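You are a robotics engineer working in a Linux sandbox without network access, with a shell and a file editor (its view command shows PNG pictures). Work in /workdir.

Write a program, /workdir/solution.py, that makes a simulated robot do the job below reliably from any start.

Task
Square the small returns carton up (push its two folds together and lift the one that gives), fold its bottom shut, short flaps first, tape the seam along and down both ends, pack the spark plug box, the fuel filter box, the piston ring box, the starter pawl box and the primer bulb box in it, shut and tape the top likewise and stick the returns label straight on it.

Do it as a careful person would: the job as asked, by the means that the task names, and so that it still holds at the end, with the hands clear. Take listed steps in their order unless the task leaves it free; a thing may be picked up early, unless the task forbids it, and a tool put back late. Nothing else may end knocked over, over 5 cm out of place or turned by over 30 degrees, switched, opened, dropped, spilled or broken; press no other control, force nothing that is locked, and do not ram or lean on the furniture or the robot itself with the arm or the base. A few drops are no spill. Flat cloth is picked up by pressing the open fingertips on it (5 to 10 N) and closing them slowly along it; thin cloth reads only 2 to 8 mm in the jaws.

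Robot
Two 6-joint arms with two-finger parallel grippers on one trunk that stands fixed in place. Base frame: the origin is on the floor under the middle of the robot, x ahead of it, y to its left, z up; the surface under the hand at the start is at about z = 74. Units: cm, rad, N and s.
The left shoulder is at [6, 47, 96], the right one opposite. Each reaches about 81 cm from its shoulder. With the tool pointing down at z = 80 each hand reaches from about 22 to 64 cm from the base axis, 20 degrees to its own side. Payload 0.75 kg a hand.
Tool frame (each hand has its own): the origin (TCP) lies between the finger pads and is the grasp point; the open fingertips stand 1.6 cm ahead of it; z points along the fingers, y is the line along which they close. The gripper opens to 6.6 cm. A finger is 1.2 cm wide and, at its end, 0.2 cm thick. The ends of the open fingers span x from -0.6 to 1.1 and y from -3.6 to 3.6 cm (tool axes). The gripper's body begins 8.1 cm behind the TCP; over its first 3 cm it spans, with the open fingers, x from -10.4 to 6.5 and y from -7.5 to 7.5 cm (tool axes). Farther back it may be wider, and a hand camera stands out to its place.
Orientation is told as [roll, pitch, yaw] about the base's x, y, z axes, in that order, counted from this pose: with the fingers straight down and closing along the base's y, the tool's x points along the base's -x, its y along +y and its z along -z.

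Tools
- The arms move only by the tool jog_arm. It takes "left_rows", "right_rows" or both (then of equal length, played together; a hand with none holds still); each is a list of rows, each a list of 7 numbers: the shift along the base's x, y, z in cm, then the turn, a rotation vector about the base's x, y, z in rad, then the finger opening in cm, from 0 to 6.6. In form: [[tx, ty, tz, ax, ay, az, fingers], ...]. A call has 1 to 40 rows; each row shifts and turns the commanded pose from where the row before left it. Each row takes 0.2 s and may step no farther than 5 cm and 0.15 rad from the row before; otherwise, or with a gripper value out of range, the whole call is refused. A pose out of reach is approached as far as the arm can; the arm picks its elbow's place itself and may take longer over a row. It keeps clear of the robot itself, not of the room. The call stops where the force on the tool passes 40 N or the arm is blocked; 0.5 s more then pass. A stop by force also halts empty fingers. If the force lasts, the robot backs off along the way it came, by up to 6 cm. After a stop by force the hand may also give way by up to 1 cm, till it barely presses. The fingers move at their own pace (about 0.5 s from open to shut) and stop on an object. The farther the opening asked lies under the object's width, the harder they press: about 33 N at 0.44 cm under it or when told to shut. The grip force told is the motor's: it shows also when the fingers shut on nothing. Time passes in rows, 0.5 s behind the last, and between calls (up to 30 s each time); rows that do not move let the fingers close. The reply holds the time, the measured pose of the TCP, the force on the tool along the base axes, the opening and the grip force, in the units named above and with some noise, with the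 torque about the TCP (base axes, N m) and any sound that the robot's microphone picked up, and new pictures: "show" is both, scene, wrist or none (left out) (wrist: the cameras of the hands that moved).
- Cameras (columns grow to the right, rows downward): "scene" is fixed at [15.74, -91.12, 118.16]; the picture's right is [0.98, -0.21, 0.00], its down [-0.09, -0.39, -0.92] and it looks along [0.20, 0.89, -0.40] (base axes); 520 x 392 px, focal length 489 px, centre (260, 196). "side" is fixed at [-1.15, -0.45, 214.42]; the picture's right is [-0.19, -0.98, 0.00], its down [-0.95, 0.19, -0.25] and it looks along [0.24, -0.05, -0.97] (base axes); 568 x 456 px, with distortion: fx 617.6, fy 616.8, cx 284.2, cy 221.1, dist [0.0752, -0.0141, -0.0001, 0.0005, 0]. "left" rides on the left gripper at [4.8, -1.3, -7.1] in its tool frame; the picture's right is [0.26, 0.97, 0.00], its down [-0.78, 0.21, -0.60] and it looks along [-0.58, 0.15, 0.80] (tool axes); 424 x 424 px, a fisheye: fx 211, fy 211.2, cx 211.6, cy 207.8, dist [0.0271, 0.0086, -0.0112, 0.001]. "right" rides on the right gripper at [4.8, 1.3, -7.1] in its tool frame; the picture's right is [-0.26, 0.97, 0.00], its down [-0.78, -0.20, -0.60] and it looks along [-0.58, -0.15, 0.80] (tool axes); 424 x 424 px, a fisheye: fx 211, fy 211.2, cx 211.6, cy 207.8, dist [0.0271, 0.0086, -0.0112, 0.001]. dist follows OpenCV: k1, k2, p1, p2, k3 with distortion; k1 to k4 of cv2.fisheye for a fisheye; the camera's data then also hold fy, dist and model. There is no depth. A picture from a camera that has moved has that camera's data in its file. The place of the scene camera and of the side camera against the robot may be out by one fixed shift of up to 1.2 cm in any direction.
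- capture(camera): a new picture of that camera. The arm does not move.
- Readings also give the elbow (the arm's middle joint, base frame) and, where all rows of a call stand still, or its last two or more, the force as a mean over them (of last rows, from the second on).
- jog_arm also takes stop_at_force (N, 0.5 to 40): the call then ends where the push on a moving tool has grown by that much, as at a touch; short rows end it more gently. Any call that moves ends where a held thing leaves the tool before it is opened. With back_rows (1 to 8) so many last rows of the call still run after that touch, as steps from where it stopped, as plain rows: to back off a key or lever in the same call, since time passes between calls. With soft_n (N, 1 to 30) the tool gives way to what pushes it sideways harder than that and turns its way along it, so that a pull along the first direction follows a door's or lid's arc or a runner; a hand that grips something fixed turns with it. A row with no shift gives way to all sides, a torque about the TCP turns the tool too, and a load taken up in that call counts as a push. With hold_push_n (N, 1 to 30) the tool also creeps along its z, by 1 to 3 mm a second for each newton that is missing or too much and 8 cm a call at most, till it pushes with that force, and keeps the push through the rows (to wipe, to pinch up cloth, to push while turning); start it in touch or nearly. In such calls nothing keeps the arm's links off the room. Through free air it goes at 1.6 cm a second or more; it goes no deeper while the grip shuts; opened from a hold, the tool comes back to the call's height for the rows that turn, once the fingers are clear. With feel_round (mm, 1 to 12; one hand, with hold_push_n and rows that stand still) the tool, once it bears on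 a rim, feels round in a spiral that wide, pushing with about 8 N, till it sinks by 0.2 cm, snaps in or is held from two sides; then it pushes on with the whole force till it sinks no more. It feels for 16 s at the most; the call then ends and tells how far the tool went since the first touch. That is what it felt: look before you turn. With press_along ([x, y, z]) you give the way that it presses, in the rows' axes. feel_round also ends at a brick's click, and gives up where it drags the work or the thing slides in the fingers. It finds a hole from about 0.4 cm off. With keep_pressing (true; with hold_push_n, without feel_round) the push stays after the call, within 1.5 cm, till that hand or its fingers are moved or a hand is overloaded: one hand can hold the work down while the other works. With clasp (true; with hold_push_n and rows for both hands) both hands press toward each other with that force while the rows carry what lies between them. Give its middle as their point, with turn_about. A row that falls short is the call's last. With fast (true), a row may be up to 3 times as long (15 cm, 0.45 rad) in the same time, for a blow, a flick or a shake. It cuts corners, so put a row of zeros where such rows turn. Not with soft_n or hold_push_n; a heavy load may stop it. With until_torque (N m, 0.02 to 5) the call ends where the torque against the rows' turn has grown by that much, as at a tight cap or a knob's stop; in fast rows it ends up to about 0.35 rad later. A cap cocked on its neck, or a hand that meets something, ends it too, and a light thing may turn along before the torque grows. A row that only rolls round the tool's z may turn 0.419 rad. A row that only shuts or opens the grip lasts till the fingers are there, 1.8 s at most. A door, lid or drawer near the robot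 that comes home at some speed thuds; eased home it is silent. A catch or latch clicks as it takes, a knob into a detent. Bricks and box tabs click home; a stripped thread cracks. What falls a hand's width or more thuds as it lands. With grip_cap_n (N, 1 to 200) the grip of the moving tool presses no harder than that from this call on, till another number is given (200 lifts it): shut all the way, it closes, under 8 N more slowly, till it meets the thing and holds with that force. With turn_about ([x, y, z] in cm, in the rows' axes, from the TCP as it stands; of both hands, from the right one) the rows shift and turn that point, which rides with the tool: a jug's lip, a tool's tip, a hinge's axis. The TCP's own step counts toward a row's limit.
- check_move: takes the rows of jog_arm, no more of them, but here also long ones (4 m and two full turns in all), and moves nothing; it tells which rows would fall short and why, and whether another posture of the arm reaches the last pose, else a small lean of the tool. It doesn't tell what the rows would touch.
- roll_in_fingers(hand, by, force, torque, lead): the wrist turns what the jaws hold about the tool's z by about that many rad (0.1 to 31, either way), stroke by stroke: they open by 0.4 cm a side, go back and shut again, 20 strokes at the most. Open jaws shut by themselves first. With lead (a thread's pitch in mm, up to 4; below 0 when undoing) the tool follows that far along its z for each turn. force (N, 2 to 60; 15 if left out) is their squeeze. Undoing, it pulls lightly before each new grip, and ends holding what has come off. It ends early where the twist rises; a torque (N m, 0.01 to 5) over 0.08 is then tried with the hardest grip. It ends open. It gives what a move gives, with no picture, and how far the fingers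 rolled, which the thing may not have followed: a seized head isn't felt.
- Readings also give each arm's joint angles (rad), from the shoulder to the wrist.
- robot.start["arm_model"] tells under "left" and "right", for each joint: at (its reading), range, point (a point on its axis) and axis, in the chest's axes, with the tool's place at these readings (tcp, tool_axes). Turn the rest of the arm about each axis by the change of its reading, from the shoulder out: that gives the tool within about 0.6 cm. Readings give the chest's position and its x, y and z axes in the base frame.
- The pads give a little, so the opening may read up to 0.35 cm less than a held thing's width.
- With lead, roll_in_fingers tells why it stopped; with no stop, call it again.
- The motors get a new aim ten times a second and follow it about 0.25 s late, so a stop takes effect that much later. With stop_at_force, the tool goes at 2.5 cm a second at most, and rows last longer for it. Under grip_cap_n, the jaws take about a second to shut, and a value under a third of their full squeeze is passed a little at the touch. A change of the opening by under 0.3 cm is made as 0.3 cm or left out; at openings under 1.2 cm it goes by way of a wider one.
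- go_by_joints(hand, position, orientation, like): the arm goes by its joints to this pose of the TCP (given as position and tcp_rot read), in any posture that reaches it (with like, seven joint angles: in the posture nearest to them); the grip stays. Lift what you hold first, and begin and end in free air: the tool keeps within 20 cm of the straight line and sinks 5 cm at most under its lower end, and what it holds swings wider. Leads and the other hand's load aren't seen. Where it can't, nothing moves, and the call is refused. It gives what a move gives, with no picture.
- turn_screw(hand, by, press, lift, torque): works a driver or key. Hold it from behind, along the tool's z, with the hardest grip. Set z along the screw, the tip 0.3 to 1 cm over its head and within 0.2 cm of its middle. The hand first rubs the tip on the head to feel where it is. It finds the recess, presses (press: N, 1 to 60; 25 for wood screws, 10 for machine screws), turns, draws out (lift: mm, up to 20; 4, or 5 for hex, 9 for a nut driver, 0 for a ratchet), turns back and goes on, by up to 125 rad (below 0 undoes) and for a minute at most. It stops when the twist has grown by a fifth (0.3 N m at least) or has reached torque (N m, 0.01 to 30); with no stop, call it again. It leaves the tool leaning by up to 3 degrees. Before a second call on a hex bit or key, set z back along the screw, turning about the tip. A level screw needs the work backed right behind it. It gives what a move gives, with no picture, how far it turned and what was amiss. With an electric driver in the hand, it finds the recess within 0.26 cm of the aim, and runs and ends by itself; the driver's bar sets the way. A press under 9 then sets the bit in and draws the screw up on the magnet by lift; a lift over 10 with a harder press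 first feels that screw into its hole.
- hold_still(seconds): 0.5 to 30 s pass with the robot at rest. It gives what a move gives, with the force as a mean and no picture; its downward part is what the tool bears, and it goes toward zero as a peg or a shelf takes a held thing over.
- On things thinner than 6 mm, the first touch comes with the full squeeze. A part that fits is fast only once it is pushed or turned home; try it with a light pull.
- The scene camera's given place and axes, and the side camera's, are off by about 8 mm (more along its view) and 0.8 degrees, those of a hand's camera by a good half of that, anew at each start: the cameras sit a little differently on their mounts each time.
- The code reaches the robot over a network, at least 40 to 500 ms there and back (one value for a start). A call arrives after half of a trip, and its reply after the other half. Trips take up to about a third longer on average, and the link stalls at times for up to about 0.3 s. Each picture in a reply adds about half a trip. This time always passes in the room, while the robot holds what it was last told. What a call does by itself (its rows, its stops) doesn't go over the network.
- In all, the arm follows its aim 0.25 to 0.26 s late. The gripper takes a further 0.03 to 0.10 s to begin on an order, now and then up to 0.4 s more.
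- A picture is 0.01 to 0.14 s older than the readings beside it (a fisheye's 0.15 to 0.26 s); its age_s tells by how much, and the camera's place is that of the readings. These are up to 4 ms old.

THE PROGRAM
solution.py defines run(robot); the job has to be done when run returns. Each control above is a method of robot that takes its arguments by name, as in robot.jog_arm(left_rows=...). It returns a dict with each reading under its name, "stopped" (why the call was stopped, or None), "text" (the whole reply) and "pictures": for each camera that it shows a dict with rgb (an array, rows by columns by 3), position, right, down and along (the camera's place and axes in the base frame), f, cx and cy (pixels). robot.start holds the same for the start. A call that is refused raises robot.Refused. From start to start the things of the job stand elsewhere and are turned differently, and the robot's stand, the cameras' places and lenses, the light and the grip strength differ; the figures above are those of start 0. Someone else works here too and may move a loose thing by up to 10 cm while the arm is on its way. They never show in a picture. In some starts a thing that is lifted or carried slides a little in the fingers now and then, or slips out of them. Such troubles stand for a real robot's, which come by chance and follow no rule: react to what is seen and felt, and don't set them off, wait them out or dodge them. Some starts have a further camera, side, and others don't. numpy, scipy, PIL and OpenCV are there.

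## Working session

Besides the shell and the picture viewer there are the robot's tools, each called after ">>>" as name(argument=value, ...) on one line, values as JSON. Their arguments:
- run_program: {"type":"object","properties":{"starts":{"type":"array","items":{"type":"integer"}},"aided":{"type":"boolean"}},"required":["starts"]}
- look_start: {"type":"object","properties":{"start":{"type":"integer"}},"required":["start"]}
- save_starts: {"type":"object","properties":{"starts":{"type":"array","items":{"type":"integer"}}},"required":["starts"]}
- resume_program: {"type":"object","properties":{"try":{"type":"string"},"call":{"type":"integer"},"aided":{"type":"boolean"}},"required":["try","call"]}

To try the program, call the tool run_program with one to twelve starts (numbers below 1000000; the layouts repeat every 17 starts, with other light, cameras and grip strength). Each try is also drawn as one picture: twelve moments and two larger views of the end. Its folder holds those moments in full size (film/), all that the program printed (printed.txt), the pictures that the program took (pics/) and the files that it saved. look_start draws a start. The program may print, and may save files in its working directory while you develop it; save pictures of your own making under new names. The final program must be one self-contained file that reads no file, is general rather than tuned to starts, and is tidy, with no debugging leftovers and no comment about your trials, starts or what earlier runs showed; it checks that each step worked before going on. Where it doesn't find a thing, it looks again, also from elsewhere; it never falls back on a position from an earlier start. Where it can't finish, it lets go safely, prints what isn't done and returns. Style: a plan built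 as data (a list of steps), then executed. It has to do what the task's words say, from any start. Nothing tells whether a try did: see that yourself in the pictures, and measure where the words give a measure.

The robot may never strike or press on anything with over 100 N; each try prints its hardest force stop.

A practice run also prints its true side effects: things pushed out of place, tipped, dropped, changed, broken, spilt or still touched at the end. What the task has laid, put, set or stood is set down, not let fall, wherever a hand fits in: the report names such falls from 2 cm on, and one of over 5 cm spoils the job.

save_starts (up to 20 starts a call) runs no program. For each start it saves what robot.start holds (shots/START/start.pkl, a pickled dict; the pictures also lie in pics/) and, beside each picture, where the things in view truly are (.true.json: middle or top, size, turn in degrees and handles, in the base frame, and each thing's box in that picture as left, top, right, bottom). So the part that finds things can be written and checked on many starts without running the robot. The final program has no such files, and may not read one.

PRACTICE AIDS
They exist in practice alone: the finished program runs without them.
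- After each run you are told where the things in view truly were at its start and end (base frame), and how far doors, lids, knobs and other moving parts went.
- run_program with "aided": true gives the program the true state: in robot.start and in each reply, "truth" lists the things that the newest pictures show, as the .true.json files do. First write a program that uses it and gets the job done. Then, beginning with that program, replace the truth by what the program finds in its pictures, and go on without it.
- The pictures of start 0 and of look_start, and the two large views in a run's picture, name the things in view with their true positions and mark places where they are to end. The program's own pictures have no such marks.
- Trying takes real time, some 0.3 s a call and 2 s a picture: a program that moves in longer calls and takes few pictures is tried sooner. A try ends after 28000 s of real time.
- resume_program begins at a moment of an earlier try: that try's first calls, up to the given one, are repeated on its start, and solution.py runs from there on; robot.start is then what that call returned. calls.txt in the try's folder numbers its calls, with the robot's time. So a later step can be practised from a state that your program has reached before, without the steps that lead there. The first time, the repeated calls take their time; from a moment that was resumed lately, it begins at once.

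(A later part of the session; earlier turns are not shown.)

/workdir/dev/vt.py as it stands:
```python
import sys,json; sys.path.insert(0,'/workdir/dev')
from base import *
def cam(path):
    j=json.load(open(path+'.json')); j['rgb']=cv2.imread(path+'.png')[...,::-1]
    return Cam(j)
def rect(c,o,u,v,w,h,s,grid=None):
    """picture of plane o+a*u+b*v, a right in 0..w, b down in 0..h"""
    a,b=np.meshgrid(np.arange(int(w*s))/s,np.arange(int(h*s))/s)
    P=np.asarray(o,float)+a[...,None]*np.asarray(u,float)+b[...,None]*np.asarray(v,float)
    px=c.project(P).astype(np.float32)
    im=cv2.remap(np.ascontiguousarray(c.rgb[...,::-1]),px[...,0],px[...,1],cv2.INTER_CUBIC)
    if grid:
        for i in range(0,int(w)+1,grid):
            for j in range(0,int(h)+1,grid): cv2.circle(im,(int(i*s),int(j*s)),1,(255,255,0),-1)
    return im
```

```bash
cd /workdir && cat src/c_carton.py && sed -n 1,330p src/e_steps.py
```

```text
# ---------------------------------------------------------------- the carton

LONG, SHORT, BOARD = 22.0, 15.0, 0.35  # inside measures and the board's thickness
HINGE = {'long': 5.03, 'short': 4.68}  # from the middle to the flaps' hinges
FLAP = 7.55
RIM = HINGE['long'] + BOARD / 2
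FLOOR = MAT + 2 * BOARD  # the height of its floor when it stands upright
WALLS = ('front', 'right', 'back', 'left')


class Carton:
    """The carton's middle, its axes (x along the front wall to its left, y from the front wall inward, z from bottom to top),
    the angle between the front and right walls (0 flat, 90 square) and each flap's angle (0 in line with its wall, 90 shut)."""

    def __init__(self, p, R, angle=90.0):
        self.p, self.R, self.angle = p, R, angle
        self.flaps = {(wall, end): 0.0 for wall in WALLS for end in (-1, 1)}

    def wall(self, name):
        """The middle of a wall's inner face, its outward normal, its level direction and its width."""
        long, short = self.R[:, 0], self.R @ vec(-cosd(self.angle), sind(self.angle), 0)
        along, across, width, depth = (long, short, LONG, SHORT) if name in ('front', 'back') else (short, long, SHORT, LONG)
        across = across * (1 if name in ('back', 'left') else -1)
        out = np.cross(self.R[:, 2], along)
        return self.p + across * depth / 2, out * np.sign(out @ across), along, width

    def flap(self, name, end, angle=None):
        """The middle of a flap's hinge, the way from it to the free edge, and the flap's outward normal."""
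        middle, out, _, width = self.wall(name)
        angle = self.flaps[name, end] if angle is None else angle
        up = end * self.R[:, 2]
        hinge = middle + out * BOARD / 2 + up * HINGE['long' if width == LONG else 'short']
        return hinge, up * cosd(angle) - out * sind(angle), out * cosd(angle) + up * sind(angle)

    @property
    def seam(self):
        return unit(self.R[:, 0] * vec(1, 1, 0))

    @property
    def across(self):
        """The level direction square to the seam, away from the robot."""
        return np.cross(self.seam, EZ)

    @property
    def up(self):
        """The end that is uppermost: -1 for the bottom, 1 for the top."""
        return 1 if self.R[2, 2] > 0 else -1

    @property
    def top(self):
        return self.p + RIM * EZ

    def facing(self, seam):
        """The same carton, which looks alike from both sides, with its walls named so that its seam runs about this way."""
        if self.seam @ heading(seam) > 0:
            return self
        other = Carton(self.p, self.R * vec(-1, -1, 1), self.angle)
        other.flaps = {(WALLS[WALLS.index(wall) - 2], end): angle for (wall, end), angle in self.flaps.items()}
        return other

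    def surrounds(self, place):
        return all((vec(*place[:2], middle[2]) - middle) @ out < 0 for middle, out, _, _ in map(self.wall, WALLS))

    def long_wall(self, hand):
        """The long wall on this hand's side."""
        return 'front' if (hand == 'left') == (self.up > 0) else 'back'

    def panels(self):
        solids = {}
        for name in WALLS:
            middle, out, along, width = self.wall(name)
            height = 2 * HINGE['long' if width == LONG else 'short']
            solids[name] = Solid(middle + out * BOARD / 2, np.column_stack([along, self.R[:, 2], out]), (width, height, BOARD))
            for end in (-1, 1):
                hinge, way, normal = self.flap(name, end)
                solids[name, end] = Solid(hinge + way * FLAP / 2, np.column_stack([along, way, normal]), (width - 0.5, FLAP, BOARD))
        return solids


# ---------------------------------------------------------------- the other things

# The tape gun's axes: toward its nose, toward the side where the tape runs, and up as it lies on the table.
ROLLER, ROLLER_RADIUS, GUN_HALF = vec(14.2, -5.1, 0), 1.15, 2.9
GUN_GRASP, GUN_WIDTH, GUN_MASS = vec(-6.0, -1.7, -1.9), 2.2, 0.45
HANDLE, ROLL, ROLL_RADIUS = vec(-8.74, -1.77, 0.05), vec(3.65, 0.95, 0.15), 5.42
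BOXES = {'spark plug box': (8.8, 2.6, 2.6), 'fuel filter box': (7.5, 3.8, 3.4), 'piston ring box': (5.2, 5.2, 2.0),
         'starter pawl box': (6.4, 4.2, 2.4), 'primer bulb box': (4.2, 4.0, 3.2)}
LABEL, FEEDER_TOP, PINCH = (11.4, 7.6), 81.5, 1.5

# ---------------------------------------------------------------- squaring the carton up

STANDING = MAT + HINGE['long'] + FLAP  # the height of the carton's middle when it stands on its open flaps
UPRIGHT = MAT + RIM  # and when it stands on its shut bottom
SEAM = 122  # the way that the seam runs while both hands and the tape gun work on it
UPSIDE_DOWN = np.column_stack([EY, EX, -EZ])


Taken = collections.namedtuple('Taken', 'name hand width place pose bent')  # a thing in a hand, and where and how it was taken


class Job:
    """What the robot knows."""

    def __init__(self, robot):
        self.hands = Hands(robot, self.obstacles)
        self.eyes = Eyes(self.hands)
        self.carton = None
        self.homes = {}
        self.gun_tilt = 0
        self.held = None
        self.taken = None

    @property
    def spot(self):
        """Where on the mat the carton is worked on: clear of the board behind it, and within reach."""
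        x = self.eyes.mat[0]
        return vec(x - np.interp(x, (36, 48), (0.5, 5.5)), 2.5, 0)

    def obstacles(self, but=()):
        return self.eyes.obstacles(but) + (list(self.carton.panels().values()) if self.carton else [])

    def look(self, *walls):
        """Finds the standing carton anew, and the angles of these walls' upper flaps."""
        self.carton = self.eyes.carton(self.carton, [(wall, self.carton.up) for wall in walls])
        return self.carton

    def parked(self, hand):
        """The hand stands back from the carton, with its camera on it."""
        z = leaning(heading(62 * SIDE[hand]), 45)
        return self.spot + 84 * EZ - 31 * z, tool(z, x=-EZ), OPEN

    def park(self, *hands):
        self.hands.swing(**{hand: self.parked(hand) for hand in hands or HANDS})

    def reach_for(self, name, hand, bent, poses):
        """Swings a hand to the first of the poses() at a thing and moves it on through the others, looking from each.
        Tells whether the thing lay still."""
        self.hands.swing(**{hand: poses()[0]}, bent=bent)
        for k in range(1, len(poses())):
            if not self.eyes.still_there(name, hand):
                return False
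            self.hands.settle(**{hand: poses()[k]})
        return self.eyes.still_there(name, hand)

    def take(self, name, hand, *widths):
        """Shuts a hand on a thing, one of whose widths must then be felt."""
        arm = self.hands[hand]
        before = arm.grip
        self.hands.move(**{hand: (None, None, 0)}, wait=4)
        width = min(widths, key=lambda width: abs(width - arm.opening))
        self.taken = Taken(name, hand, width, self.eyes.places.pop(name), arm.aim, arm.q[4] < 0)
        if not self.holds():
            self.release(before, self.taken.place)
            raise Failed('the jaws do not shut on the %s' % name)

    def holds(self):
        return -0.5 < self.hands[self.taken.hand].opening - self.taken.width < 0.5

    def release(self, opening, place=None):
        """Opens the hand that has taken a thing, which then lies at this place on the table, if at any."""
        arm, name, self.taken = self.hands[self.taken.hand], self.taken.name, None
        arm.load, arm.cargo = EMPTY, np.zeros((0, 3))
        if place is not None:
            self.eyes.places[name] = place
        self.hands.move(**{arm.hand: (None, None, min(OPEN, opening))}, wait=3)


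def get_ready(job):
    views = job.eyes.calibrate()
    for name in ('flat carton', 'tape gun', 'label', *BOXES):
        job.eyes.find(name, views[-16 if name == 'flat carton' else -4:])
    job.homes = dict(job.eyes.places)


def on_short_wall(c, hand, along_wall, lean, press):
    """Open fingertips on a short wall, so far from its front edge, with the tool leaning toward its back edge."""
    middle, out, along, _ = c.wall(hand)
    x = out * sind(lean) - along * cosd(lean)
    return middle + out * (BOARD - press) + along * (along_wall - SHORT / 2) + 0.6 * x, tool(-out * cosd(lean) - along * sind(lean), x=x), OPEN


def askew(c, leans=(4, 4), press=0.3):
    """The hold in which the two hands work the walls against each other."""
    return {'left': on_short_wall(c, 'left', 3.5, leans[0], press), 'right': on_short_wall(c, 'right', 12.5, leans[1], press)}


class Opening:
    """The hands' poses while the flat carton is pushed against the left fingertips, opened to an angle and shifted inward."""

    def __init__(self, place, higher=0.0):
        c = flat_carton(place)
        self.axes, self.higher, self.fold = c.R, higher, vec(*(c.p + ((LONG + SHORT) / 2 + 0.6) * c.seam)[:2], MAT)

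    def carton(self, angle, shift=0):
        n = self.axes[:, 0]
        return Carton(self.fold - n * (shift + LONG / 2) + BOARD * EZ + SHORT / 2 * (EZ * sind(angle) - n * cosd(angle)), self.axes, angle)

    def at_folds(self, angle, radius, lift=0.0):
        n = self.axes[:, 0]
        left = tool(leaning(-n, np.interp(angle, (15, 50), (24, 35))), x=n)
        right = tool(leaning(n, np.interp(angle, (2, 30, 50), (35, 45, 60))), x=-n)
        wall, out = EZ * sind(angle) - n * cosd(angle), -n * sind(angle) - EZ * cosd(angle)
        edge = self.fold - LONG * n + BOARD * EZ + radius * wall + np.interp(angle, (20, 50), (-self.higher, BOARD)) * out
        return {'left': (self.fold + n * 0.6 * (left[:, 0] @ n) + EZ * (lift - 0.15 - 0.6 * left[2, 0]), left, OPEN),
                'right': (edge + 0.6 * right[:, 0] + EZ * lift, right, OPEN)}

    def on_walls(self, angle, shift, left_at, right_at, left_tilt, right_tilt, press=0.2):
        c = self.carton(angle, shift)
        return {'left': on_short_wall(c, 'left', left_at, angle - left_tilt, press),
                'right': on_short_wall(c, 'right', right_at, 180 - angle - right_tilt, press)}

    def on_right_wall(self, angle, radii):
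        middle, _, along, _ = self.carton(angle).wall('right')
        return np.array([middle + (radius - SHORT / 2) * along + aside * self.axes[:, 2] for radius in radii for aside in (-7, -4, 0, 4, 7)])

    def lifting(self):
        return [self.at_folds(*row) for row in ((2, 14.2), (8, 14.1), (15, 14.0), (25, 13.9), (40, 14.0), (50, 14.3))]

    def raising(self):
        return [self.on_walls(*row) for row in ((50, 0, 1, 14.8, 38, 60), (50, 0.5, 3.5, 14.8, 42, 62), (58, 3, 3.5, 14.8, 46, 66), (68, 5.5, 3.5, 14.8, 50, 72),
                                                (80, 7.5, 3.5, 14.8, 55, 85), (90, 8.5, 3.5, 12.5, 60, 85), (100, 8.5, 3.5, 12.5, 64, 76, 0.3))]

    def room(self, solids):
        poses = [self.at_folds(2, 16.6)] + self.lifting() + self.raising()
        points = np.vstack([p + hand_points(grip) @ R.T for pose in poses for p, R, grip in pose.values()])
        return min(solid.distance(points).min() for solid in solids)


def slide_carton(job):
    """Both hands press on the flat carton and slide it to a place on the mat where they have room beside its folds."""
    H, eyes = job.hands, job.eyes
    middle, solids = vec(max(job.spot[0], eyes.mat[0] - 3), eyes.mat[1] - 1.5, 0), eyes.solids(but=['flat carton'])
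    merit = lambda place: min(Opening(place).room(solids), 1.5) - 0.12 * norm((place - middle)[:2])
    goal = max((middle + (x, y, 0) for x in (-1.5, 0, 1.5, 3) for y in range(-3, 5)), key=merit)

    def on_top(place, height):
        p, n = vec(*place[:2], MAT + 1 + height), heading(place[2] + 90)
        return {hand: (p - SIDE[hand] * 11 * n, tool(leaning(SIDE[hand] * n, 25), x=-SIDE[hand] * n), OPEN) for hand in HANDS}

    for attempt in range(5):
        job.park()
        eyes.still_there('flat carton')
        place = eyes.places['flat carton']
        if norm((place - goal)[:2]) < 3 and abs(place[2]) < 4 + attempt and merit(place) > merit(goal) - 0.4 - 0.3 * attempt:
            return
        H.swing(**on_top(place, 8))
        H.move(**on_top(place, 1))
        H.move(**on_top(place, -0.5 - 0.2 * attempt), step=0.6, wait=2)
        H.move(**on_top(goal, -0.5 - 0.2 * attempt), step=0.7, turn=0.03, wait=1)
        H.move(**on_top(goal, 8))
        eyes.places['flat carton'] = goal
    raise Failed('the flat carton does not slide')


def push_folds(job):
    """The left fingertips stop one fold while the right ones push and lift the other, till the carton lies open."""
    H, eyes, higher = job.hands, job.eyes, 0.0
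    for _ in range(8):
        slide_carton(job)
        opening = Opening(eyes.places['flat carton'], higher)
        H.swing(**opening.at_folds(2, 16.6, 6))
        if not eyes.still_there('flat carton'):
            continue
        H.settle(**opening.at_folds(2, 16.6, 1.4))
        H.move(**opening.at_folds(2, 16.6), step=0.5)
        H.follow(opening.lifting()[:1], step=0.4, wait=1)
        H.follow(opening.lifting()[1:5], step=0.8, wait=1)
        wall, beneath = eyes.redness('right', opening.on_right_wall(40, (3, 4, 5, 6)), opening.on_right_wall(0, (7, 9, 11)))
        if wall > beneath + 0.27:
            break
        higher += 0.15 if beneath < -0.2 else -0.12  # the fingertips went under the fold, or over it
        H.follow(opening.lifting()[3::-1] + [opening.at_folds(2, 17), opening.at_folds(2, 17, 6)], step=0.8)
    else:
        raise Failed('the flat carton does not open')
    del eyes.places['flat carton']
    job.carton = opening.carton(100, 8.5)
    H.follow(opening.lifting()[5:] + opening.raising(), step=0.8, wait=1)


def standing(middle, angle, tip=90):
    """The carton with its short walls facing the two hands, tipped so far from lying to standing bottom up."""
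    return Carton(middle, rot(EY, tip - 90) @ rot(EZ, 90 - angle) @ UPSIDE_DOWN, angle)


def stand_up(job):
    """Lifts the open carton between the hands and stands it on its top flaps."""
    H, c = job.hands, job.carton
    spot = job.spot + (STANDING + 0.1) * EZ
    high = spot + 5 * EZ
    H.follow([askew(Carton(c.p + 3 * EZ, c.R, 100), (36, 4)), askew(standing(high, 100, 0))], step=1.0, turn=0.06, wait=1)
    H.follow([askew(standing(high, 100, tip)) for tip in range(15, 91, 15)] + [askew(standing(spot, 100))], step=1.0, turn=0.08, wait=1)
    job.carton = standing(spot, 70)
    H.move(**askew(standing(spot, 100), press=-5), step=0.8)
    H.shift(**{hand: -3 * SIDE[hand] * EY + 16 * EZ for hand in HANDS})
    job.park()
    job.look()


def astride_folds(c, off):
    """The open fingers astride the two upright folds, with one fingertip on each of a fold's walls."""
    poses, width = {}, 5.2
    for hand in HANDS:
        middle, out, short, _ = c.wall(hand)
        long, short = SIDE[hand] * c.seam, -SIDE[hand] * short
        fold = middle - short * SHORT / 2 - (long + short) * BOARD / sind(c.angle)
        most = azimuth(shoulder(hand) - fold) - 7 if hand == 'left' else 133
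        way = SIDE[hand] * heading(np.clip(azimuth(c.seam) + c.angle / 2 + np.interp(c.angle, (60, 135), (0, -9)), 100, most))
        R = tool(leaning(way, 72), x=EZ)
        a, b = np.linalg.lstsq(np.column_stack([long, -short]), R[:, 1] * (width + 0.1), rcond=None)[0]
        poses[hand] = *within_reach(hand, fold + (abs(a) * long + abs(b) * short) / 2 - (off + 0.2) * way + 2.0 * EZ, R), width
    return poses


def square_up(job):
    """Pushes the two folds together well past square and holds them, so that the carton springs back to square."""
    H, spot = job.hands, job.spot + STANDING * EZ

    def skewed(angle, share=1.0):
        seam = 106 - azimuth(vec(LONG + SHORT * cosd(angle), SHORT * sind(angle), 0))
        seam = azimuth(c.seam) + (seam - azimuth(c.seam)) * share
        return Carton(c.p + (spot - c.p) * share, rot(EZ, seam - 90) @ UPSIDE_DOWN, angle)

    for press in (0.4, 0.8, 1.2):
        c = job.carton
        H.swing(**{hand: (*within_reach(hand, p + 3 * EZ - 4 * SIDE[hand] * EY, R), grip) for hand, (p, R, grip) in astride_folds(c, 5).items()})
        H.settle(**astride_folds(c, 5), tolerance=0.4)
        H.move(**astride_folds(c, 0), step=1.2)
        H.follow([astride_folds(skewed(c.angle + (135 - c.angle) * t, min(1, 1.6 * t)), -press) for t in np.linspace(0.1, 1, 10)], step=0.8, wait=1)
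        H.call('hold_still', seconds=30)
        H.follow([astride_folds(skewed(angle), 0) for angle in (125, 115, 105, 95, 88)] + [astride_folds(skewed(88), 5)], step=0.8)
        H.shift(**{hand: 5 * EZ - 5 * SIDE[hand] * EY - 2 * EX for hand in HANDS})
        job.park()
        job.carton = skewed(95)
        if job.look().angle > 84:
            return
    raise Failed('the carton does not stay square')


# ---------------------------------------------------------------- carrying the carton

def posed(c, middle, turn=0.0, roll=0.0):
    """The carton moved to this middle, turned so far on the spot and rolled so far about the base's y."""
    moved = copy.deepcopy(c)
    moved.p, moved.R = middle, rot(EY, roll) @ rot(EZ, turn) @ c.R
    return moved


def by_walls(c, walls, press):
    """Shut fingertips on the middles of two opposite walls."""
    poses = {}
    for hand, wall in zip(HANDS, walls):
        middle, out, _, _ = c.wall(wall)
        way = SIDE[hand] * heading(90 + 0.28 * wrap(azimuth(out) - 90, 180))
        R = tool(leaning(way, 55), x=-EZ)
        poses[hand] = *within_reach(hand, middle + out * (BOARD - press + 0.6 * abs(R[:, 0] @ out) + 0.2 * abs(R[:, 1] @ out)) + 2.5 * EZ, R), 0
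    return poses


def turn_carton(job, seam, half_round=False):
    """Slides the carton round between two fingertips, a quarter turn at a time, till it stands on its spot with its seam this way."""
    H = job.hands
    left = wrap(seam - azimuth(job.carton.seam), 180) - 180 * half_round
    for attempt in range(7):
        c = job.carton
        if abs(left) < 3 + attempt and norm((c.p - job.spot)[:2]) < 1.5 + 0.3 * attempt:
            job.carton = c.facing(seam)
            return
        options = []
        for pair in (('left', 'right'), ('front', 'back')):
            walls = sorted(pair, key=lambda wall: -c.wall(wall)[1][1])
            line = azimuth(c.wall(walls[0])[1])
            turn = np.clip(line + left, 38, 138) - line
            options.append((abs(left - turn) + 0.1 * abs(line - 90) + 1000 * (not 34 < line < 142), turn, walls))
        _, turn, walls = min(options)
        goal = job.spot + c.p[2] * EZ
        path = [posed(c, c.p + (goal - c.p) * t + 0.2 * EZ, turn * t) for t in np.linspace(0, 1, 10)]
        end = posed(c, goal, turn)
        H.swing(**{hand: (*within_reach(hand, p + 9 * EZ, R), 0) for hand, (p, R, _) in by_walls(c, walls, -4).items()})
        H.settle(**by_walls(c, walls, -2))
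        H.move(**by_walls(c, walls, 0.5), step=0.6, wait=1)
        H.follow([by_walls(k, walls, 0.5) for k in path + [end]], step=1.0, wait=1)
        H.move(**by_walls(end, walls, -3), step=0.8)
        H.move(**{hand: within_reach(hand, p + 9 * EZ, R) for hand, (p, R, _) in by_walls(end, walls, -4).items()})
        job.park()
        job.carton = end
        left -= turn + wrap(azimuth(job.look().seam) - azimuth(c.seam) - turn)
    raise Failed('the carton does not turn')


def clasp(c, press, pitch=0.0):
    """Fingertips one above the other on each short wall, the tools square to them but pitched down so far."""
    poses = {}
    for hand in HANDS:
        middle, out, along, _ = c.wall(hand)
        R = rot(np.cross(out, EZ), pitch) @ tool(-out, x=-along)
        poses[hand] = middle + out * (BOARD - press + 1.75 * sind(pitch)) + 2.0 * c.R[:, 2], R, 3.5
    return poses


def turn_over(job):
    """Lifts the carton, rolls it over about its seam and sets it down on its taped bottom."""
    if job.carton.up > 0:
        return
    turn_carton(job, 90)
    H, c = job.hands, job.carton
    turn, high = 90 - azimuth(c.seam), job.spot + (STANDING + 4.5) * EZ
    H.swing(**{hand: (p + 12 * EZ, R, grip) for hand, (p, R, grip) in clasp(c, -5, 12).items()})
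    H.settle(**clasp(c, -2.5, 12))
    H.move(**clasp(c, 0.7, 12), step=0.6, wait=1)
    path = [posed(c, c.p + 2 * EZ)] + [posed(c, high, turn, roll) for roll in range(0, 181, 15)] + [posed(c, job.spot + (UPRIGHT + 5) * EZ, turn, 180)]
    down = posed(c, job.spot + (UPRIGHT - 0.1) * EZ, turn, 180)
    H.follow([clasp(k, 0.7) for k in path] + [clasp(posed(down, down.p + 2 * EZ), 0.7, 18), clasp(down, 0.7, 26)], step=1.0, turn=0.07, wait=1)
    job.carton = down
    H.move(**clasp(down, -3, 26), step=0.7)
    H.shift(**{hand: -3 * SIDE[hand] * EY + 16 * EZ for hand in HANDS})
    job.park()
    unturned = posed(job.look(), job.carton.p + (STANDING - UPRIGHT) * EZ)
    unturned.R = rot(unturned.seam, 180) @ unturned.R
    if job.eyes.rather(unturned, job.carton):
```

```bash
cd /workdir && sed -n 330,424p src/e_steps.py && sed -n 720,927p src/e_steps.py
```

```text
    if job.eyes.rather(unturned, job.carton):
        job.carton = unturned
        raise Failed('the carton has not turned over')


# ---------------------------------------------------------------- the flaps

def fold_short_flaps(job):
    """Folds both short flaps well past shut and holds them there, so that they stay shut.
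    Where one is far ahead of the other, that hand backs the carton instead."""
    H = job.hands

    def on_flaps(angle, off=0.0):
        poses = {}
        for hand in HANDS:
            (hinge, way, normal), (_, out, along, _) = c.flap(hand, c.up, angle), c.wall(hand)
            away = along * np.sign(along @ c.across)
            R = tool(leaning(-out, np.interp(angle, (0, 60, 90, 150), (35, 22, 22, 2))) + 0.15 * away, x=-away)
            at = hinge + way * np.interp(angle, (10, 70), (5.3, 3.7)) + normal * (0.35 + off)
            if c.flaps[hand, c.up] > start + 40:
                at, R = hinge - 1.5 * EZ + out * (0.5 + off), tool(leaning(-out, 35) + 0.15 * away, x=-away)
            poses[hand] = *within_reach(hand, at + away * 1.5, R), 0
        return poses

    for goal in (158, 162, 165, 168):
        c = job.carton
        start = min(c.flaps[hand, c.up] for hand in HANDS)
        H.swing(**{hand: (*within_reach(hand, p + 7 * EZ, R), 0) for hand, (p, R, _) in on_flaps(start, 2.5).items()})
        H.settle(**on_flaps(start, 2.5))
        H.follow([on_flaps(angle) for angle in np.linspace(start, goal, 16)], step=1.0, wait=1)
        H.call('hold_still', seconds=30)
        H.follow([on_flaps(angle) for angle in np.linspace(goal, 60, 6)], step=1.5)
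        H.move(**{hand: within_reach(hand, H[hand].aim[0] + 8 * EZ, H[hand].aim[1]) for hand in HANDS})
        job.park()
        c.flaps.update({(hand, c.up): 90 for hand in HANDS})
        c = job.look(*HANDS)
        if min(c.flaps[hand, c.up] for hand in HANDS) > 87:
            return
    raise Failed('the short flaps do not stay shut')


def on_long_flaps(c, angle, off, tilt, inside=False):
    """Shut fingers on the outside, or the inside, of both long flaps."""
    poses = {}
    for hand in HANDS:
        wall = c.long_wall(hand)
        (hinge, way, normal), out = c.flap(wall, c.up, angle), c.wall(wall)[1]
        R = tool(leaning(-out, tilt), x=-out if inside else out)
        side = -1 if inside else 1
        poses[hand] = *within_reach(hand, hinge + way * (5.8 if inside else 5.2) + side * normal * (BOARD / 2 + off + 0.6 * abs(R[:, 0] @ normal)), R), 0
    return poses


def fold_long_flaps(job):
    """Folds both long flaps down on the short ones; they spring back about half way."""
    H = job.hands
    for goal in (92, 97, 102):
        c = job.carton
        walls = [c.long_wall(hand) for hand in HANDS]
        start = min(c.flaps[wall, c.up] for wall in walls)
        tilt = lambda angle: np.interp(angle, (-30, 0, 90), (62, 48, 40))
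        H.swing(**{hand: (*within_reach(hand, p + 6 * EZ, R), 0) for hand, (p, R, _) in on_long_flaps(c, start, 4, tilt(start)).items()})
        H.settle(**on_long_flaps(c, start, 1.5, tilt(start)))
        H.follow([on_long_flaps(c, angle, 0, tilt(angle)) for angle in np.linspace(start, goal, 12)], step=1.0, wait=1)
        H.call('hold_still', seconds=30)
        H.follow([on_long_flaps(c, angle, 0, tilt(angle)) for angle in np.linspace(goal, 25, 5)], step=1.5)
        H.move(**{hand: within_reach(hand, H[hand].aim[0] + 6 * EZ, H[hand].aim[1]) for hand in HANDS})
        job.park()
        c.flaps.update({(wall, c.up): 52 for wall in walls})
        c = job.look(*walls)
        if min(c.flaps[wall, c.up] for wall in walls) > 42:
            return
    raise Failed('the long flaps do not fold')


def spread_flaps(job):
    """Bends the long top flaps outward, to make room for a hand in the carton."""
    H = job.hands
    for goal in (-60, -70, -80):
        c = job.carton
        H.swing(**{hand: (*within_reach(hand, p + 6 * EZ, R), 0) for hand, (p, R, _) in on_long_flaps(c, 0, 3, 22, True).items()})
        H.settle(**on_long_flaps(c, 0, 3, 22, True))
        H.follow([on_long_flaps(c, angle, 0, 22, True) for angle in np.linspace(0, goal, 7)], step=1.0, wait=1)
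        H.follow([on_long_flaps(c, angle, 0.5, 22, True) for angle in (-35, -10)], step=1.5)
        H.move(**{hand: within_reach(hand, H[hand].aim[0] + 8 * EZ, H[hand].aim[1]) for hand in HANDS})
        job.park()
        c.flaps.update({('front', 1): -28, ('back', 1): -28})
        c = job.look('front', 'back')
        if max(c.flaps['front', 1], c.flaps['back', 1]) < -18:
            return
    raise Failed('the long flaps do not stay bent outward')


# ---------------------------------------------------------------- taping

# ---------------------------------------------------------------- packing

# For each box: its place along the seam, and across it from the carton's middle.
SLOTS = {'spark plug box': (1.0, -2.6), 'fuel filter box': (-4.0, -3.2), 'piston ring box': (-5.4, 4.2), 'starter pawl box': (5.4, 3.8),
         'primer bulb box': (-0.1, 4.9)}
Grasp = collections.namedtuple('Grasp', 'room hand turn tilt roll onward bent wide')


def on_box(job, name, grasp):
    """The hand's pose on a box, turned so far from along it. The fingers lean that way, and grip so far onward from its middle."""
    size = BOXES[name]
    p, axes = lying(job.eyes.places[name] + grasp.turn * EZ, TABLE + size[2])
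    way, depth = axes[:, 0], min(1.6, size[2] - 0.6 - 3 * abs(sind(grasp.roll)))
    return p - depth * EZ + way * grasp.onward, rot(way, grasp.roll) @ tool(leaning(way, grasp.tilt), x=-way)


def best_grasp(job, name, tilts, rolls, onwards, shifts):
    """The best grasp of these kinds on a box that is then to go through these shifts."""
    hand, size = hand_for(job.eyes.places[name]), BOXES[name]
    arm, others, options = job.hands[hand], job.obstacles([name])[1:], []
    sides = range(0, 360, 90 if size[0] < 1.1 * size[1] else 180)
    for side, skew, tilt, roll, onward, bent in itertools.product(sides, (0, -9, 9), tilts, rolls, onwards, (False, True)):
        grasp = Grasp(0, hand, side + skew, tilt, roll, onward, bent, OPEN)
        at, R = on_box(job, name, grasp)
        qs, margins = zip(*(arm.joints_for(at + shift, R, bent=bent) for shift in (-11 * R[:, 2], 4 * EZ, 0, *shifts)))
        ease = min(*margins, *map(arm.ease, qs), 1.3 - np.abs(np.diff(qs, axis=0)).max(), 0.12)
        for spare in (2.0, 1.3) * int(ease > -0.1):
            wide = min(OPEN, size[0 if side % 180 else 1] + spare)
            room = min(clearance(hand, qs, hand_points(wide), others).min(), 1.2)
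            odd = abs(skew) / 25 + abs(tilt - 24) / 40 + abs(roll) / 20 + 0.3 * bent - spare / 4
            options.append((12 * ease + room + 3 * min(room, 0.4) - odd, grasp._replace(room=room, wide=wide)))
    return max(options, default=(0, grasp._replace(room=-9)))[1]


def take_box(job, name, grasp, shifts):
    """Takes a box from the table and leads it through these shifts, unless it is seen to have been moved. Tells its middle in the hand."""
    H, hand = job.hands, grasp.hand

    def approach():
        at, R = on_box(job, name, grasp)
        return (*within_reach(hand, at - 11 * R[:, 2], R), OPEN), (at + 3.5 * EZ, R, grasp.wide)

    if grasp.room < -0.7:
        raise Failed('there is no room to take the %s' % name)
    if not job.reach_for(name, hand, grasp.bent, approach):
        return None
    (at, R), box = on_box(job, name, grasp), KINDS[name].shape(job.eyes.places[name])['box']
    H.move(**{hand: [(at + 2.6 * EZ, R), (at,)]}, step=1.2, wait=1)
    if H[hand].error[2] > 0.8:
        raise Failed('the fingers do not get down beside the %s' % name)
    H.settle(**{hand: ()})
    job.take(name, hand, *BOXES[name])
    H[hand].cargo = (box.corners() - at) @ R
    H.move(**{hand: [within_reach(hand, at + shift, R) for shift in shifts]}, step=2)
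    return R.T @ (box.p - at)


def set_box_down(job, shift):
    """Sets the box in the hand down on the table, shifted so far from where it was taken."""
    H, (_, hand, width, place, (at, R), bent) = job.hands, job.taken
    H.swing(**{hand: within_reach(hand, at + shift + 6 * EZ, R)}, bent=bent)
    H.move(**{hand: (at + shift + 0.2 * EZ, R)}, step=1.2, wait=1)
    job.release(width + 1.3, place + shift)
    H.move(**{hand: within_reach(hand, at + shift + 9 * EZ, R)})


def fetch_box(job, name):
    """Takes a box so that the cameras will clear the carton. One that has got too near other things for that is first put back where it lay.
    Tells the hand's tilt on it and its middle in the hand."""
    for _ in range(6):
        back, end = (job.homes[name] - job.eyes.places[name]) * vec(1, 1, 0), BOXES[name][0] / 2 - 1.3
        grasp = best_grasp(job, name, (24, 18, 30), (0, -8, 8), [0.7 * max(0, 4.2 - abs(SLOTS[name][1]))], [9 * EZ])
        if grasp.room > 0.4 or norm(back) < 2:
            inside = take_box(job, name, grasp, [9 * EZ])
            if inside is not None:
                return grasp.tilt, inside
        else:
            shifts = [EZ + 2 * unit(back), 6 * EZ + 0.6 * back, 6 * EZ + back]
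            if take_box(job, name, best_grasp(job, name, (-20, 0, 20, 40), (0, -10, 10, -18, 18), (0, -end, end), shifts), shifts) is not None:
                set_box_down(job, back)
    raise Failed('the %s does not lie still' % name)


def find_box(job, name):
    """Looks for a box that has left the hand: on the table, in the carton from both sides, and farther afield."""
    eyes, c = job.eyes, job.carton
    if eyes.spot(name, eyes.survey(SURVEY)):
        return
    outside = [Solid(middle + 11 * out, tool(EZ, x=out), (20, 50, 1)) for middle, out, _, _ in map(c.wall, WALLS)]
    for hand in HANDS:
        far = SIDE[hand] * c.across
        R = tool(leaning(far, 24), x=-far)
        job.hands.swing(**{hand: (*within_reach(hand, c.p + 3 * far - 19 * R[:, 2], R), OPEN)})
        x, support = KINDS[name].find(eyes.views(hand), c.p[:2] - 16, c.p[:2] + 16, outside)
        job.park(hand)
        if support > 0.22:
            eyes.places[name] = x
            return
    eyes.find(name, eyes.views())


def pack_box(job, name):
    """Takes a box and sets it down in its slot on the carton's floor, or beside it where another box is in the way."""
    H, eyes, c, size, (s, t) = job.hands, job.eyes, job.carton, BOXES[name], SLOTS[name]
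    if name not in eyes.places:
        find_box(job, name)
    if not c.surrounds(eyes.places[name]):
        tilt, inside = fetch_box(job, name)
        hand, far, slot = job.taken.hand, np.sign(t) * c.across, c.p + s * c.seam + t * c.across
        R = rot(c.across, 3.3 * s) @ tool(leaning(far, tilt), x=-far)
        at = vec(*slot[:2], FLOOR + size[2] / 2 + abs(sind(3.3 * s)) * size[1] / 2 + 0.3) - R @ inside
        way_out = [within_reach(hand, at + 3.5 * EZ - back * R[:, 2], R) for back in (1, 9, 18)]
        H.swing(**{hand: way_out[2]})
        H.settle(**{hand: way_out[1]})
        for aside in vec(0, 1, -1, 0)[:, None] * np.sign(s) * c.seam:
            H.move(**{hand: [(way_out[0][0] + aside, way_out[0][1]), (at + aside, R)]}, step=1.2, wait=1)
            if H[hand].error[2] < 1.0:
                break
        if not job.holds():
            raise Failed('the %s has left the hand' % name)
        job.release(job.taken.width + 0.9, vec(*(slot + aside)[:2], azimuth(c.across)))
        H.move(**{hand: way_out}, step=2, wait=1)
        if not eyes.packed(hand, c, name) and eyes.spot(name, eyes.survey(SURVEY)) and not c.surrounds(eyes.places[name]):
            raise Failed('the %s lies outside the carton' % name)
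    job.park()
    job.look()
    del eyes.places[name]


# ---------------------------------------------------------------- the label

def take_label(job):
    """Pinches the end of the label that stands out from the feeder, and peels it off upward."""
    H = job.hands

    def pinch():
        p, axes = lying(job.eyes.places['label'], FEEDER_TOP)
        way = axes[:, 0]
        return p - LABEL[0] / 2 * way, way, tool(leaning(way, 65), x=np.cross(way, EZ))

    def approach():
        end, _, R = pinch()
        return [(end - 7 * R[:, 2] + 3 * EZ, R, OPEN)]

    if not any(job.reach_for('label', 'left', True, approach) for _ in range(4)):
        raise Failed('the label does not lie still')
    end, way, R = pinch()
    H.settle(left=(end - 2 * way, R, 2.5))
    H.settle(left=(end + PINCH * way,), step=1.0, tolerance=0.1)
    job.take('label', 'left', 0)
    H.move(left=(end + PINCH * way + 5 * EZ,), step=0.7, wait=1)
    H.move(left=(end + PINCH * way + 12 * EZ,), step=1.0, wait=1)
    H['left'].cargo = np.array([R.T @ ((LABEL[0] - PINCH) * way - 6 * EZ) + side * LABEL[1] / 2 * EX for side in (-1, 1)])
    place = job.eyes.label(job.taken.place, FEEDER_TOP, 'left')
    if place is not None:
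        job.release(OPEN, place)
        raise Failed('the label stays on its feeder')


def label_place(c):
    """The label's middle, on the near half of the top, and the way to its free end."""
    return c.top - 3.4 * c.across, -c.seam


def dab(job, s):
    """The right fingertips press on the label, so far from its middle toward its free end."""
    H, (middle, way) = job.hands, label_place(job.carton)
    p, R = middle + s * way + 0.25 * EZ, tool(leaning(-way, 25), x=way)
    H.settle(right=(p + 1.8 * EZ, R, 4.5), tolerance=0.3)
    H.move(right=(p - 0.8 * EZ,), step=0.6, wait=1)


def lay_label(job):
    """Lays the label lengthwise on the top, and lets go of it while the right hand holds its free end down."""
    H, c = job.hands, job.look()
    middle, way = label_place(c)
    at, R = middle - (LABEL[0] / 2 - PINCH) * way, tool(leaning(way, 80), x=np.cross(way, EZ))
    H.swing(left=(at + 9 * EZ + way, R), bent=True)
    H.swing(right=(middle + 8 * EZ + 9 * way - 4 * c.across, tool(leaning(heading(75), 30), x=-EZ), OPEN))
    H.settle(left=(at + 5.8 * EZ + way, R))
    aside, turn = job.eyes.held_label(way)
    at, R = at - aside * np.cross(EZ, way), rot(EZ, -turn) @ R
    H.settle(left=(at + 5.8 * EZ + way, R))
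    H.move(left=[(at + 4.3 * EZ + way,), (at + 3 * EZ + 0.5 * way,), (at + 1.8 * EZ + 0.2 * way,)], step=0.5, wait=1)
    dab(job, 4.3)
    H.shift(right=2.3 * EZ)
    dab(job, 2)
    H.move(left=(at + 2.6 * EZ + 0.2 * way,), step=0.5)
    job.release(1.6)
    H.move(left=(at + 2.6 * EZ - 4 * way,), step=0.4, wait=1)
    H.shift(left=6 * EZ - 2 * way)
    job.park('left')


def press_label(job):
    """Presses the rest of the label down, and looks whether it lies straight on the top."""
    H, c = job.hands, job.carton
    for s in (0.2, -1.6, -3.3, -4.9):
        H.shift(right=2.3 * EZ)
        dab(job, s)
    H.shift(right=7 * EZ)
    job.park('right')
    middle, way = label_place(job.look())
    x = job.eyes.label(vec(*middle[:2], azimuth(way)), c.top[2] + 0.1)
    if x is None or abs(wrap(x[2] - azimuth(way))) > 8:
        raise Failed('the label does not lie straight on the top')
```

```bash
cd /workdir && ls runs/069_start53 runs/069_start53/film && ls runs/069_start53/pics | wc -l && tail -90 runs/069_start53/calls.txt | cut -c1-170
```

```text
runs/069_start53:
calls.txt
film
film.png
pics
printed.txt
solution.py

runs/069_start53/film:
00_0s.png
01_25s.png
02_78s.png
03_101s.png
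04_172s.png
05_238s.png
06_398s.png
07_493s.png
08_676s.png
09_834s.png
10_1084s.png
11_1185s.png
244
428 973.0 s jog_arm
429 974.1 s jog_arm
430 975.2 s jog_arm
431 976.6 s jog_arm
432 976.9 s capture
433 978.8 s jog_arm
434 979.9 s jog_arm
435 981.1 s jog_arm
436 983.0 s jog_arm
437 984.8 s jog_arm
438 990.0 s jog_arm
439 991.6 s jog_arm
440 992.8 s jog_arm
441 995.9 s jog_arm
442 998.5 s jog_arm
443 1001.9 s jog_arm
444 1002.1 s capture
445 1004.4 s jog_arm
446 1004.6 s capture
447 1005.0 s capture
448 1008.8 s jog_arm
449 1009.0 s capture
450 1010.7 s jog_arm
451 1011.8 s jog_arm
452 1012.0 s capture
453 1013.9 s jog_arm
454 1015.1 s jog_arm
455 1016.2 s jog_arm
456 1017.3 s jog_arm
457 1019.3 s jog_arm
458 1021.1 s jog_arm
459 1025.9 s jog_arm
460 1027.7 s jog_arm
461 1028.8 s jog_arm
462 1032.0 s jog_arm
463 1034.3 s jog_arm
464 1037.6 s jog_arm
465 1037.8 s capture
466 1040.1 s jog_arm
467 1040.3 s capture
468 1040.7 s capture
469 1044.7 s jog_arm
470 1046.2 s jog_arm
471 1047.4 s jog_arm
472 1048.6 s jog_arm
473 1053.2 s jog_arm
474 1083.9 s hold_still
475 1086.3 s jog_arm
476 1087.7 s jog_arm
477 1091.5 s jog_arm
478 1091.7 s capture
479 1092.0 s capture
480 1096.7 s jog_arm
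481 1098.7 s jog_arm
482 1102.5 s jog_arm
483 1102.7 s capture
484 1103.0 s capture
485 1107.5 s jog_arm
486 1109.6 s jog_arm
487 1113.5 s jog_arm
488 1113.7 s capture
489 1114.1 s capture
490 1118.5 s jog_arm
491 1119.8 s jog_arm
492 1122.8 s go_by_joints
493 1123.8 s go_by_joints
494 1124.8 s jog_arm
495 1125.8 s go_by_joints
496 1126.7 s go_by_joints
497 1127.7 s jog_arm
498 1128.7 s go_by_joints
499 1129.6 s jog_arm
500 1131.2 s go_by_joints
501 1132.8 s go_by_joints
502 1133.7 s jog_arm
503 1164.5 s hold_still
504 1165.4 s go_by_joints
505 1166.7 s go_by_joints
506 1167.7 s jog_arm
507 1169.8 s go_by_joints
508 1170.9 s go_by_joints
509 1172.1 s jog_arm
510 1173.8 s jog_arm
511 1174.8 s go_by_joints
512 1175.8 s go_by_joints
513 1178.0 s jog_arm
514 1179.7 s jog_arm
515 1181.3 s go_by_joints
516 1182.7 s go_by_joints
517 1185.4 s jog_arm
```

```bash
cd /workdir && cat dev/t8.py; cat mont.py; cat dev/v9.py
```

```text
# where the packed boxes truly ended, in the carton's (s, t), and the errors on setting down
exec(open('/workdir/dev/v9.py').read())
import re
SL={'spark plug box': (1.9, -2.6), 'fuel filter box': (-3.5, -3.2), 'piston ring box': (-5.4, 4.2), 'starter pawl box': (5.2, 3.8),'primer bulb box': (-0.1, 4.9)}
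for run,st in [tuple(map(int,a.split(':'))) for a in sys.argv[1:]]:
    try: r=Run.__new__(Run); r.d='/workdir/runs/%03d_start%d'%(run,st); r.V,r.looks,r.shift=pickle.load(open(r.d+'/views.pkl','rb'))
    except Exception as e: print(st,e); continue
    out=[]
    for name in SL:
        key=name.split()[0]
        L=[l for l in r.looks if l['kind']=='carton' and l['step']==key and l['true']]
        if not L: continue
        c=unpack(L[-1]['true']); T={}
        for n,v in r.V.items():
            if v['step']==key: T.update(v['truth'])
        t=T.get(name)
        if not t: out.append(key+' ?'); continue
        d=np.array(t['centre'])-c.p
        out.append('%s %+.1f %+.1f z%.1f y%+.0f'%(key[:3],d@c.seam-SL[name][0],d@c.across-SL[name][1],t['centre'][2]-FLOOR-BOXES[name][2]/2,wrap(t['yaw']-azimuth(c.across),90)))
    print(st,' | '.join(out))
import sys,cv2,numpy as np,glob,os
# usage: mont.py run scale cols item...   item = name[:x0,y0,x1,y1]; name like 006_scene or glob; -> view/a.png
run,sc,cols=sys.argv[1],float(sys.argv[2]),int(sys.argv[3])
d=glob.glob(f'/workdir/runs/{int(run):03d}_*')[0]
ims=[]
for it in sys.argv[4:]:
    crop=None;sl=None
    if ':' in it: it,c=it.split(':'); crop=list(map(int,c.split(',')))
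    if '@' in it: it,sl=it.split('@')
    fs=sorted(glob.glob(it+'.png' if it.startswith('/') else f'{d}/{it}.png' if '/' in it else f'{d}/pics/{it}.png'))
    if sl: fs=eval('fs['+sl.replace('~',':')+']'); fs=[fs] if isinstance(fs,str) else fs
    if not fs: print('missing',it)
    for f in fs:
        im=cv2.imread(f)
        if crop: im=im[crop[1]:crop[3],crop[0]:crop[2]]
        im=cv2.resize(im,None,fx=sc,fy=sc,interpolation=cv2.INTER_CUBIC if sc>1 else cv2.INTER_AREA)
        cv2.putText(im,f.split('/')[-1][:-4],(3,14),0,0.5,(0,255,255),1)
        ims.append(im)
H=max(i.shape[0] for i in ims);W=max(i.shape[1] for i in ims)
rows=(len(ims)+cols-1)//cols
M=np.zeros((H*rows,W*min(cols,len(ims)),3),np.uint8)
for k,i in enumerate(ims): M[k//cols*H:k//cols*H+i.shape[0],k%cols*W:k%cols*W+i.shape[1]]=i
cv2.imwrite('/workdir/view/a.png',M); print(M.shape)
# the last left views of each 059 run, cropped on the carton
exec(open('/workdir/dev/vload.py').read())
def unpack(v):
    if isinstance(v, tuple) and v and isinstance(v[0], str) and v[0] == "@T": return v
    if isinstance(v, tuple) and len(v) == 3 and isinstance(v[0], str) and v[0] == '@':
        o = object.__new__(globals()[v[1]]); o.__dict__.update({k: unpack(x) for k, x in v[2].items()}); return o
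    if isinstance(v, dict): return {k: unpack(x) for k, x in v.items()}
    if isinstance(v, list): return [unpack(x) for x in v]
    return v
class Run:
    def __init__(s, run, start):
        s.d = '/workdir/runs/%03d_start%d' % (run, start); V, s.looks, s.shift = pickle.load(open(s.d + '/views.pkl', 'rb')); s.V = V
        s.files = {}
        fs = sorted(glob.glob(s.d + '/pics/*_left.png') + glob.glob(s.d + '/pics/*_right.png'))
        sums = {int(cv2.imread(f).sum()): f for f in fs}
        for n, v in V.items(): s.files[n] = sums.get(v['sum'])
    def view(s, n):
        v = s.V[n]; arms = unpack(v['arms']); h = v['hand']
        return View(arms[h], arms[HANDS[h == 'left']], {**v['picture'], 'rgb': cv2.imread(s.files[n])[..., ::-1]})
    def of(s, step): return [n for n, v in s.V.items() if v['step'] == step]
def strip(v, c, part, k=9, half=5):
    """rectified picture of the top (part 0) or an end wall (+1 near / -1 far), seam running left-right"""
    t = np.arange(-half * k, half * k)[:, None, None] / k
    if part == 0: s = np.arange(-12 * k, 12 * k)[None, :, None] / k; P = c.top + s * c.seam + t * c.across
    else:
        h = np.arange(-1 * k, 8 * k)[None, :, None] / k; m, out, along, _ = [w for w in (c.wall('left'), c.wall('right')) if w[1] @ c.seam * part > 0][0]
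        P = m + out * BOARD + (RIM - h) * EZ + t * along * np.sign(along @ c.across)
    im = np.exp(sample(v.tone, v.project(P))) - 10
    im = im * (150 / np.median(im[..., 0]))
    return np.uint8(np.clip(im, 0, 255))[..., ::-1]
def carton_looks(r, step): return [l for l in r.looks if l['kind'] == 'carton' and l['step'] == step]
```

```bash
cd /workdir && ls runs/069_start53/pics | tail -32 | tr '\n' ' '; ls runs/069_start62/pics | tail -24 | tr '\n' ' '; ls runs/069_start62/film; sed -i 's|^d=glob.glob.*|d=glob.glob(f"/workdir/runs/{int(run.split(chr(95))[0]):03d}_"+("start"+run.split(chr(95))[1] if chr(95) in run else "*"))[0]|' mont.py; python mont.py 69_53 0.85 4 '*_left@-5~' '*_right@-6~-1' 'film/10*' 'film/11*'
```

```text
473_right.json 473_right.png 479_right.json 479_right.png 491_right.json 491_right.png 493_left.json 493_left.png 494_right.json 494_right.png 496_right.json 496_right.png 499_right.json 499_right.png 513_right.json 513_right.png 515_left.json 515_left.png 516_right.json 516_right.png 527_left.json 527_left.png 528_right.json 528_right.png 532_left.json 532_left.png 533_right.json 533_right.png 537_left.json 537_left.png 538_right.json 538_right.png 690_left.json 690_left.png 691_right.json 691_right.png 693_left.json 693_left.png 694_right.json 694_right.png 697_left.json 697_left.png 698_right.json 698_right.png 701_left.json 701_left.png 702_right.json 702_right.png 705_left.json 705_left.png 706_right.json 706_right.png 708_left.json 708_left.png 709_right.json 709_right.png 00_0s.png
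01_44s.png
02_102s.png
03_134s.png
04_240s.png
05_383s.png
06_536s.png
07_753s.png
08_1030s.png
09_1205s.png
10_1414s.png
11_1590s.png
(1080, 2176, 3)
```

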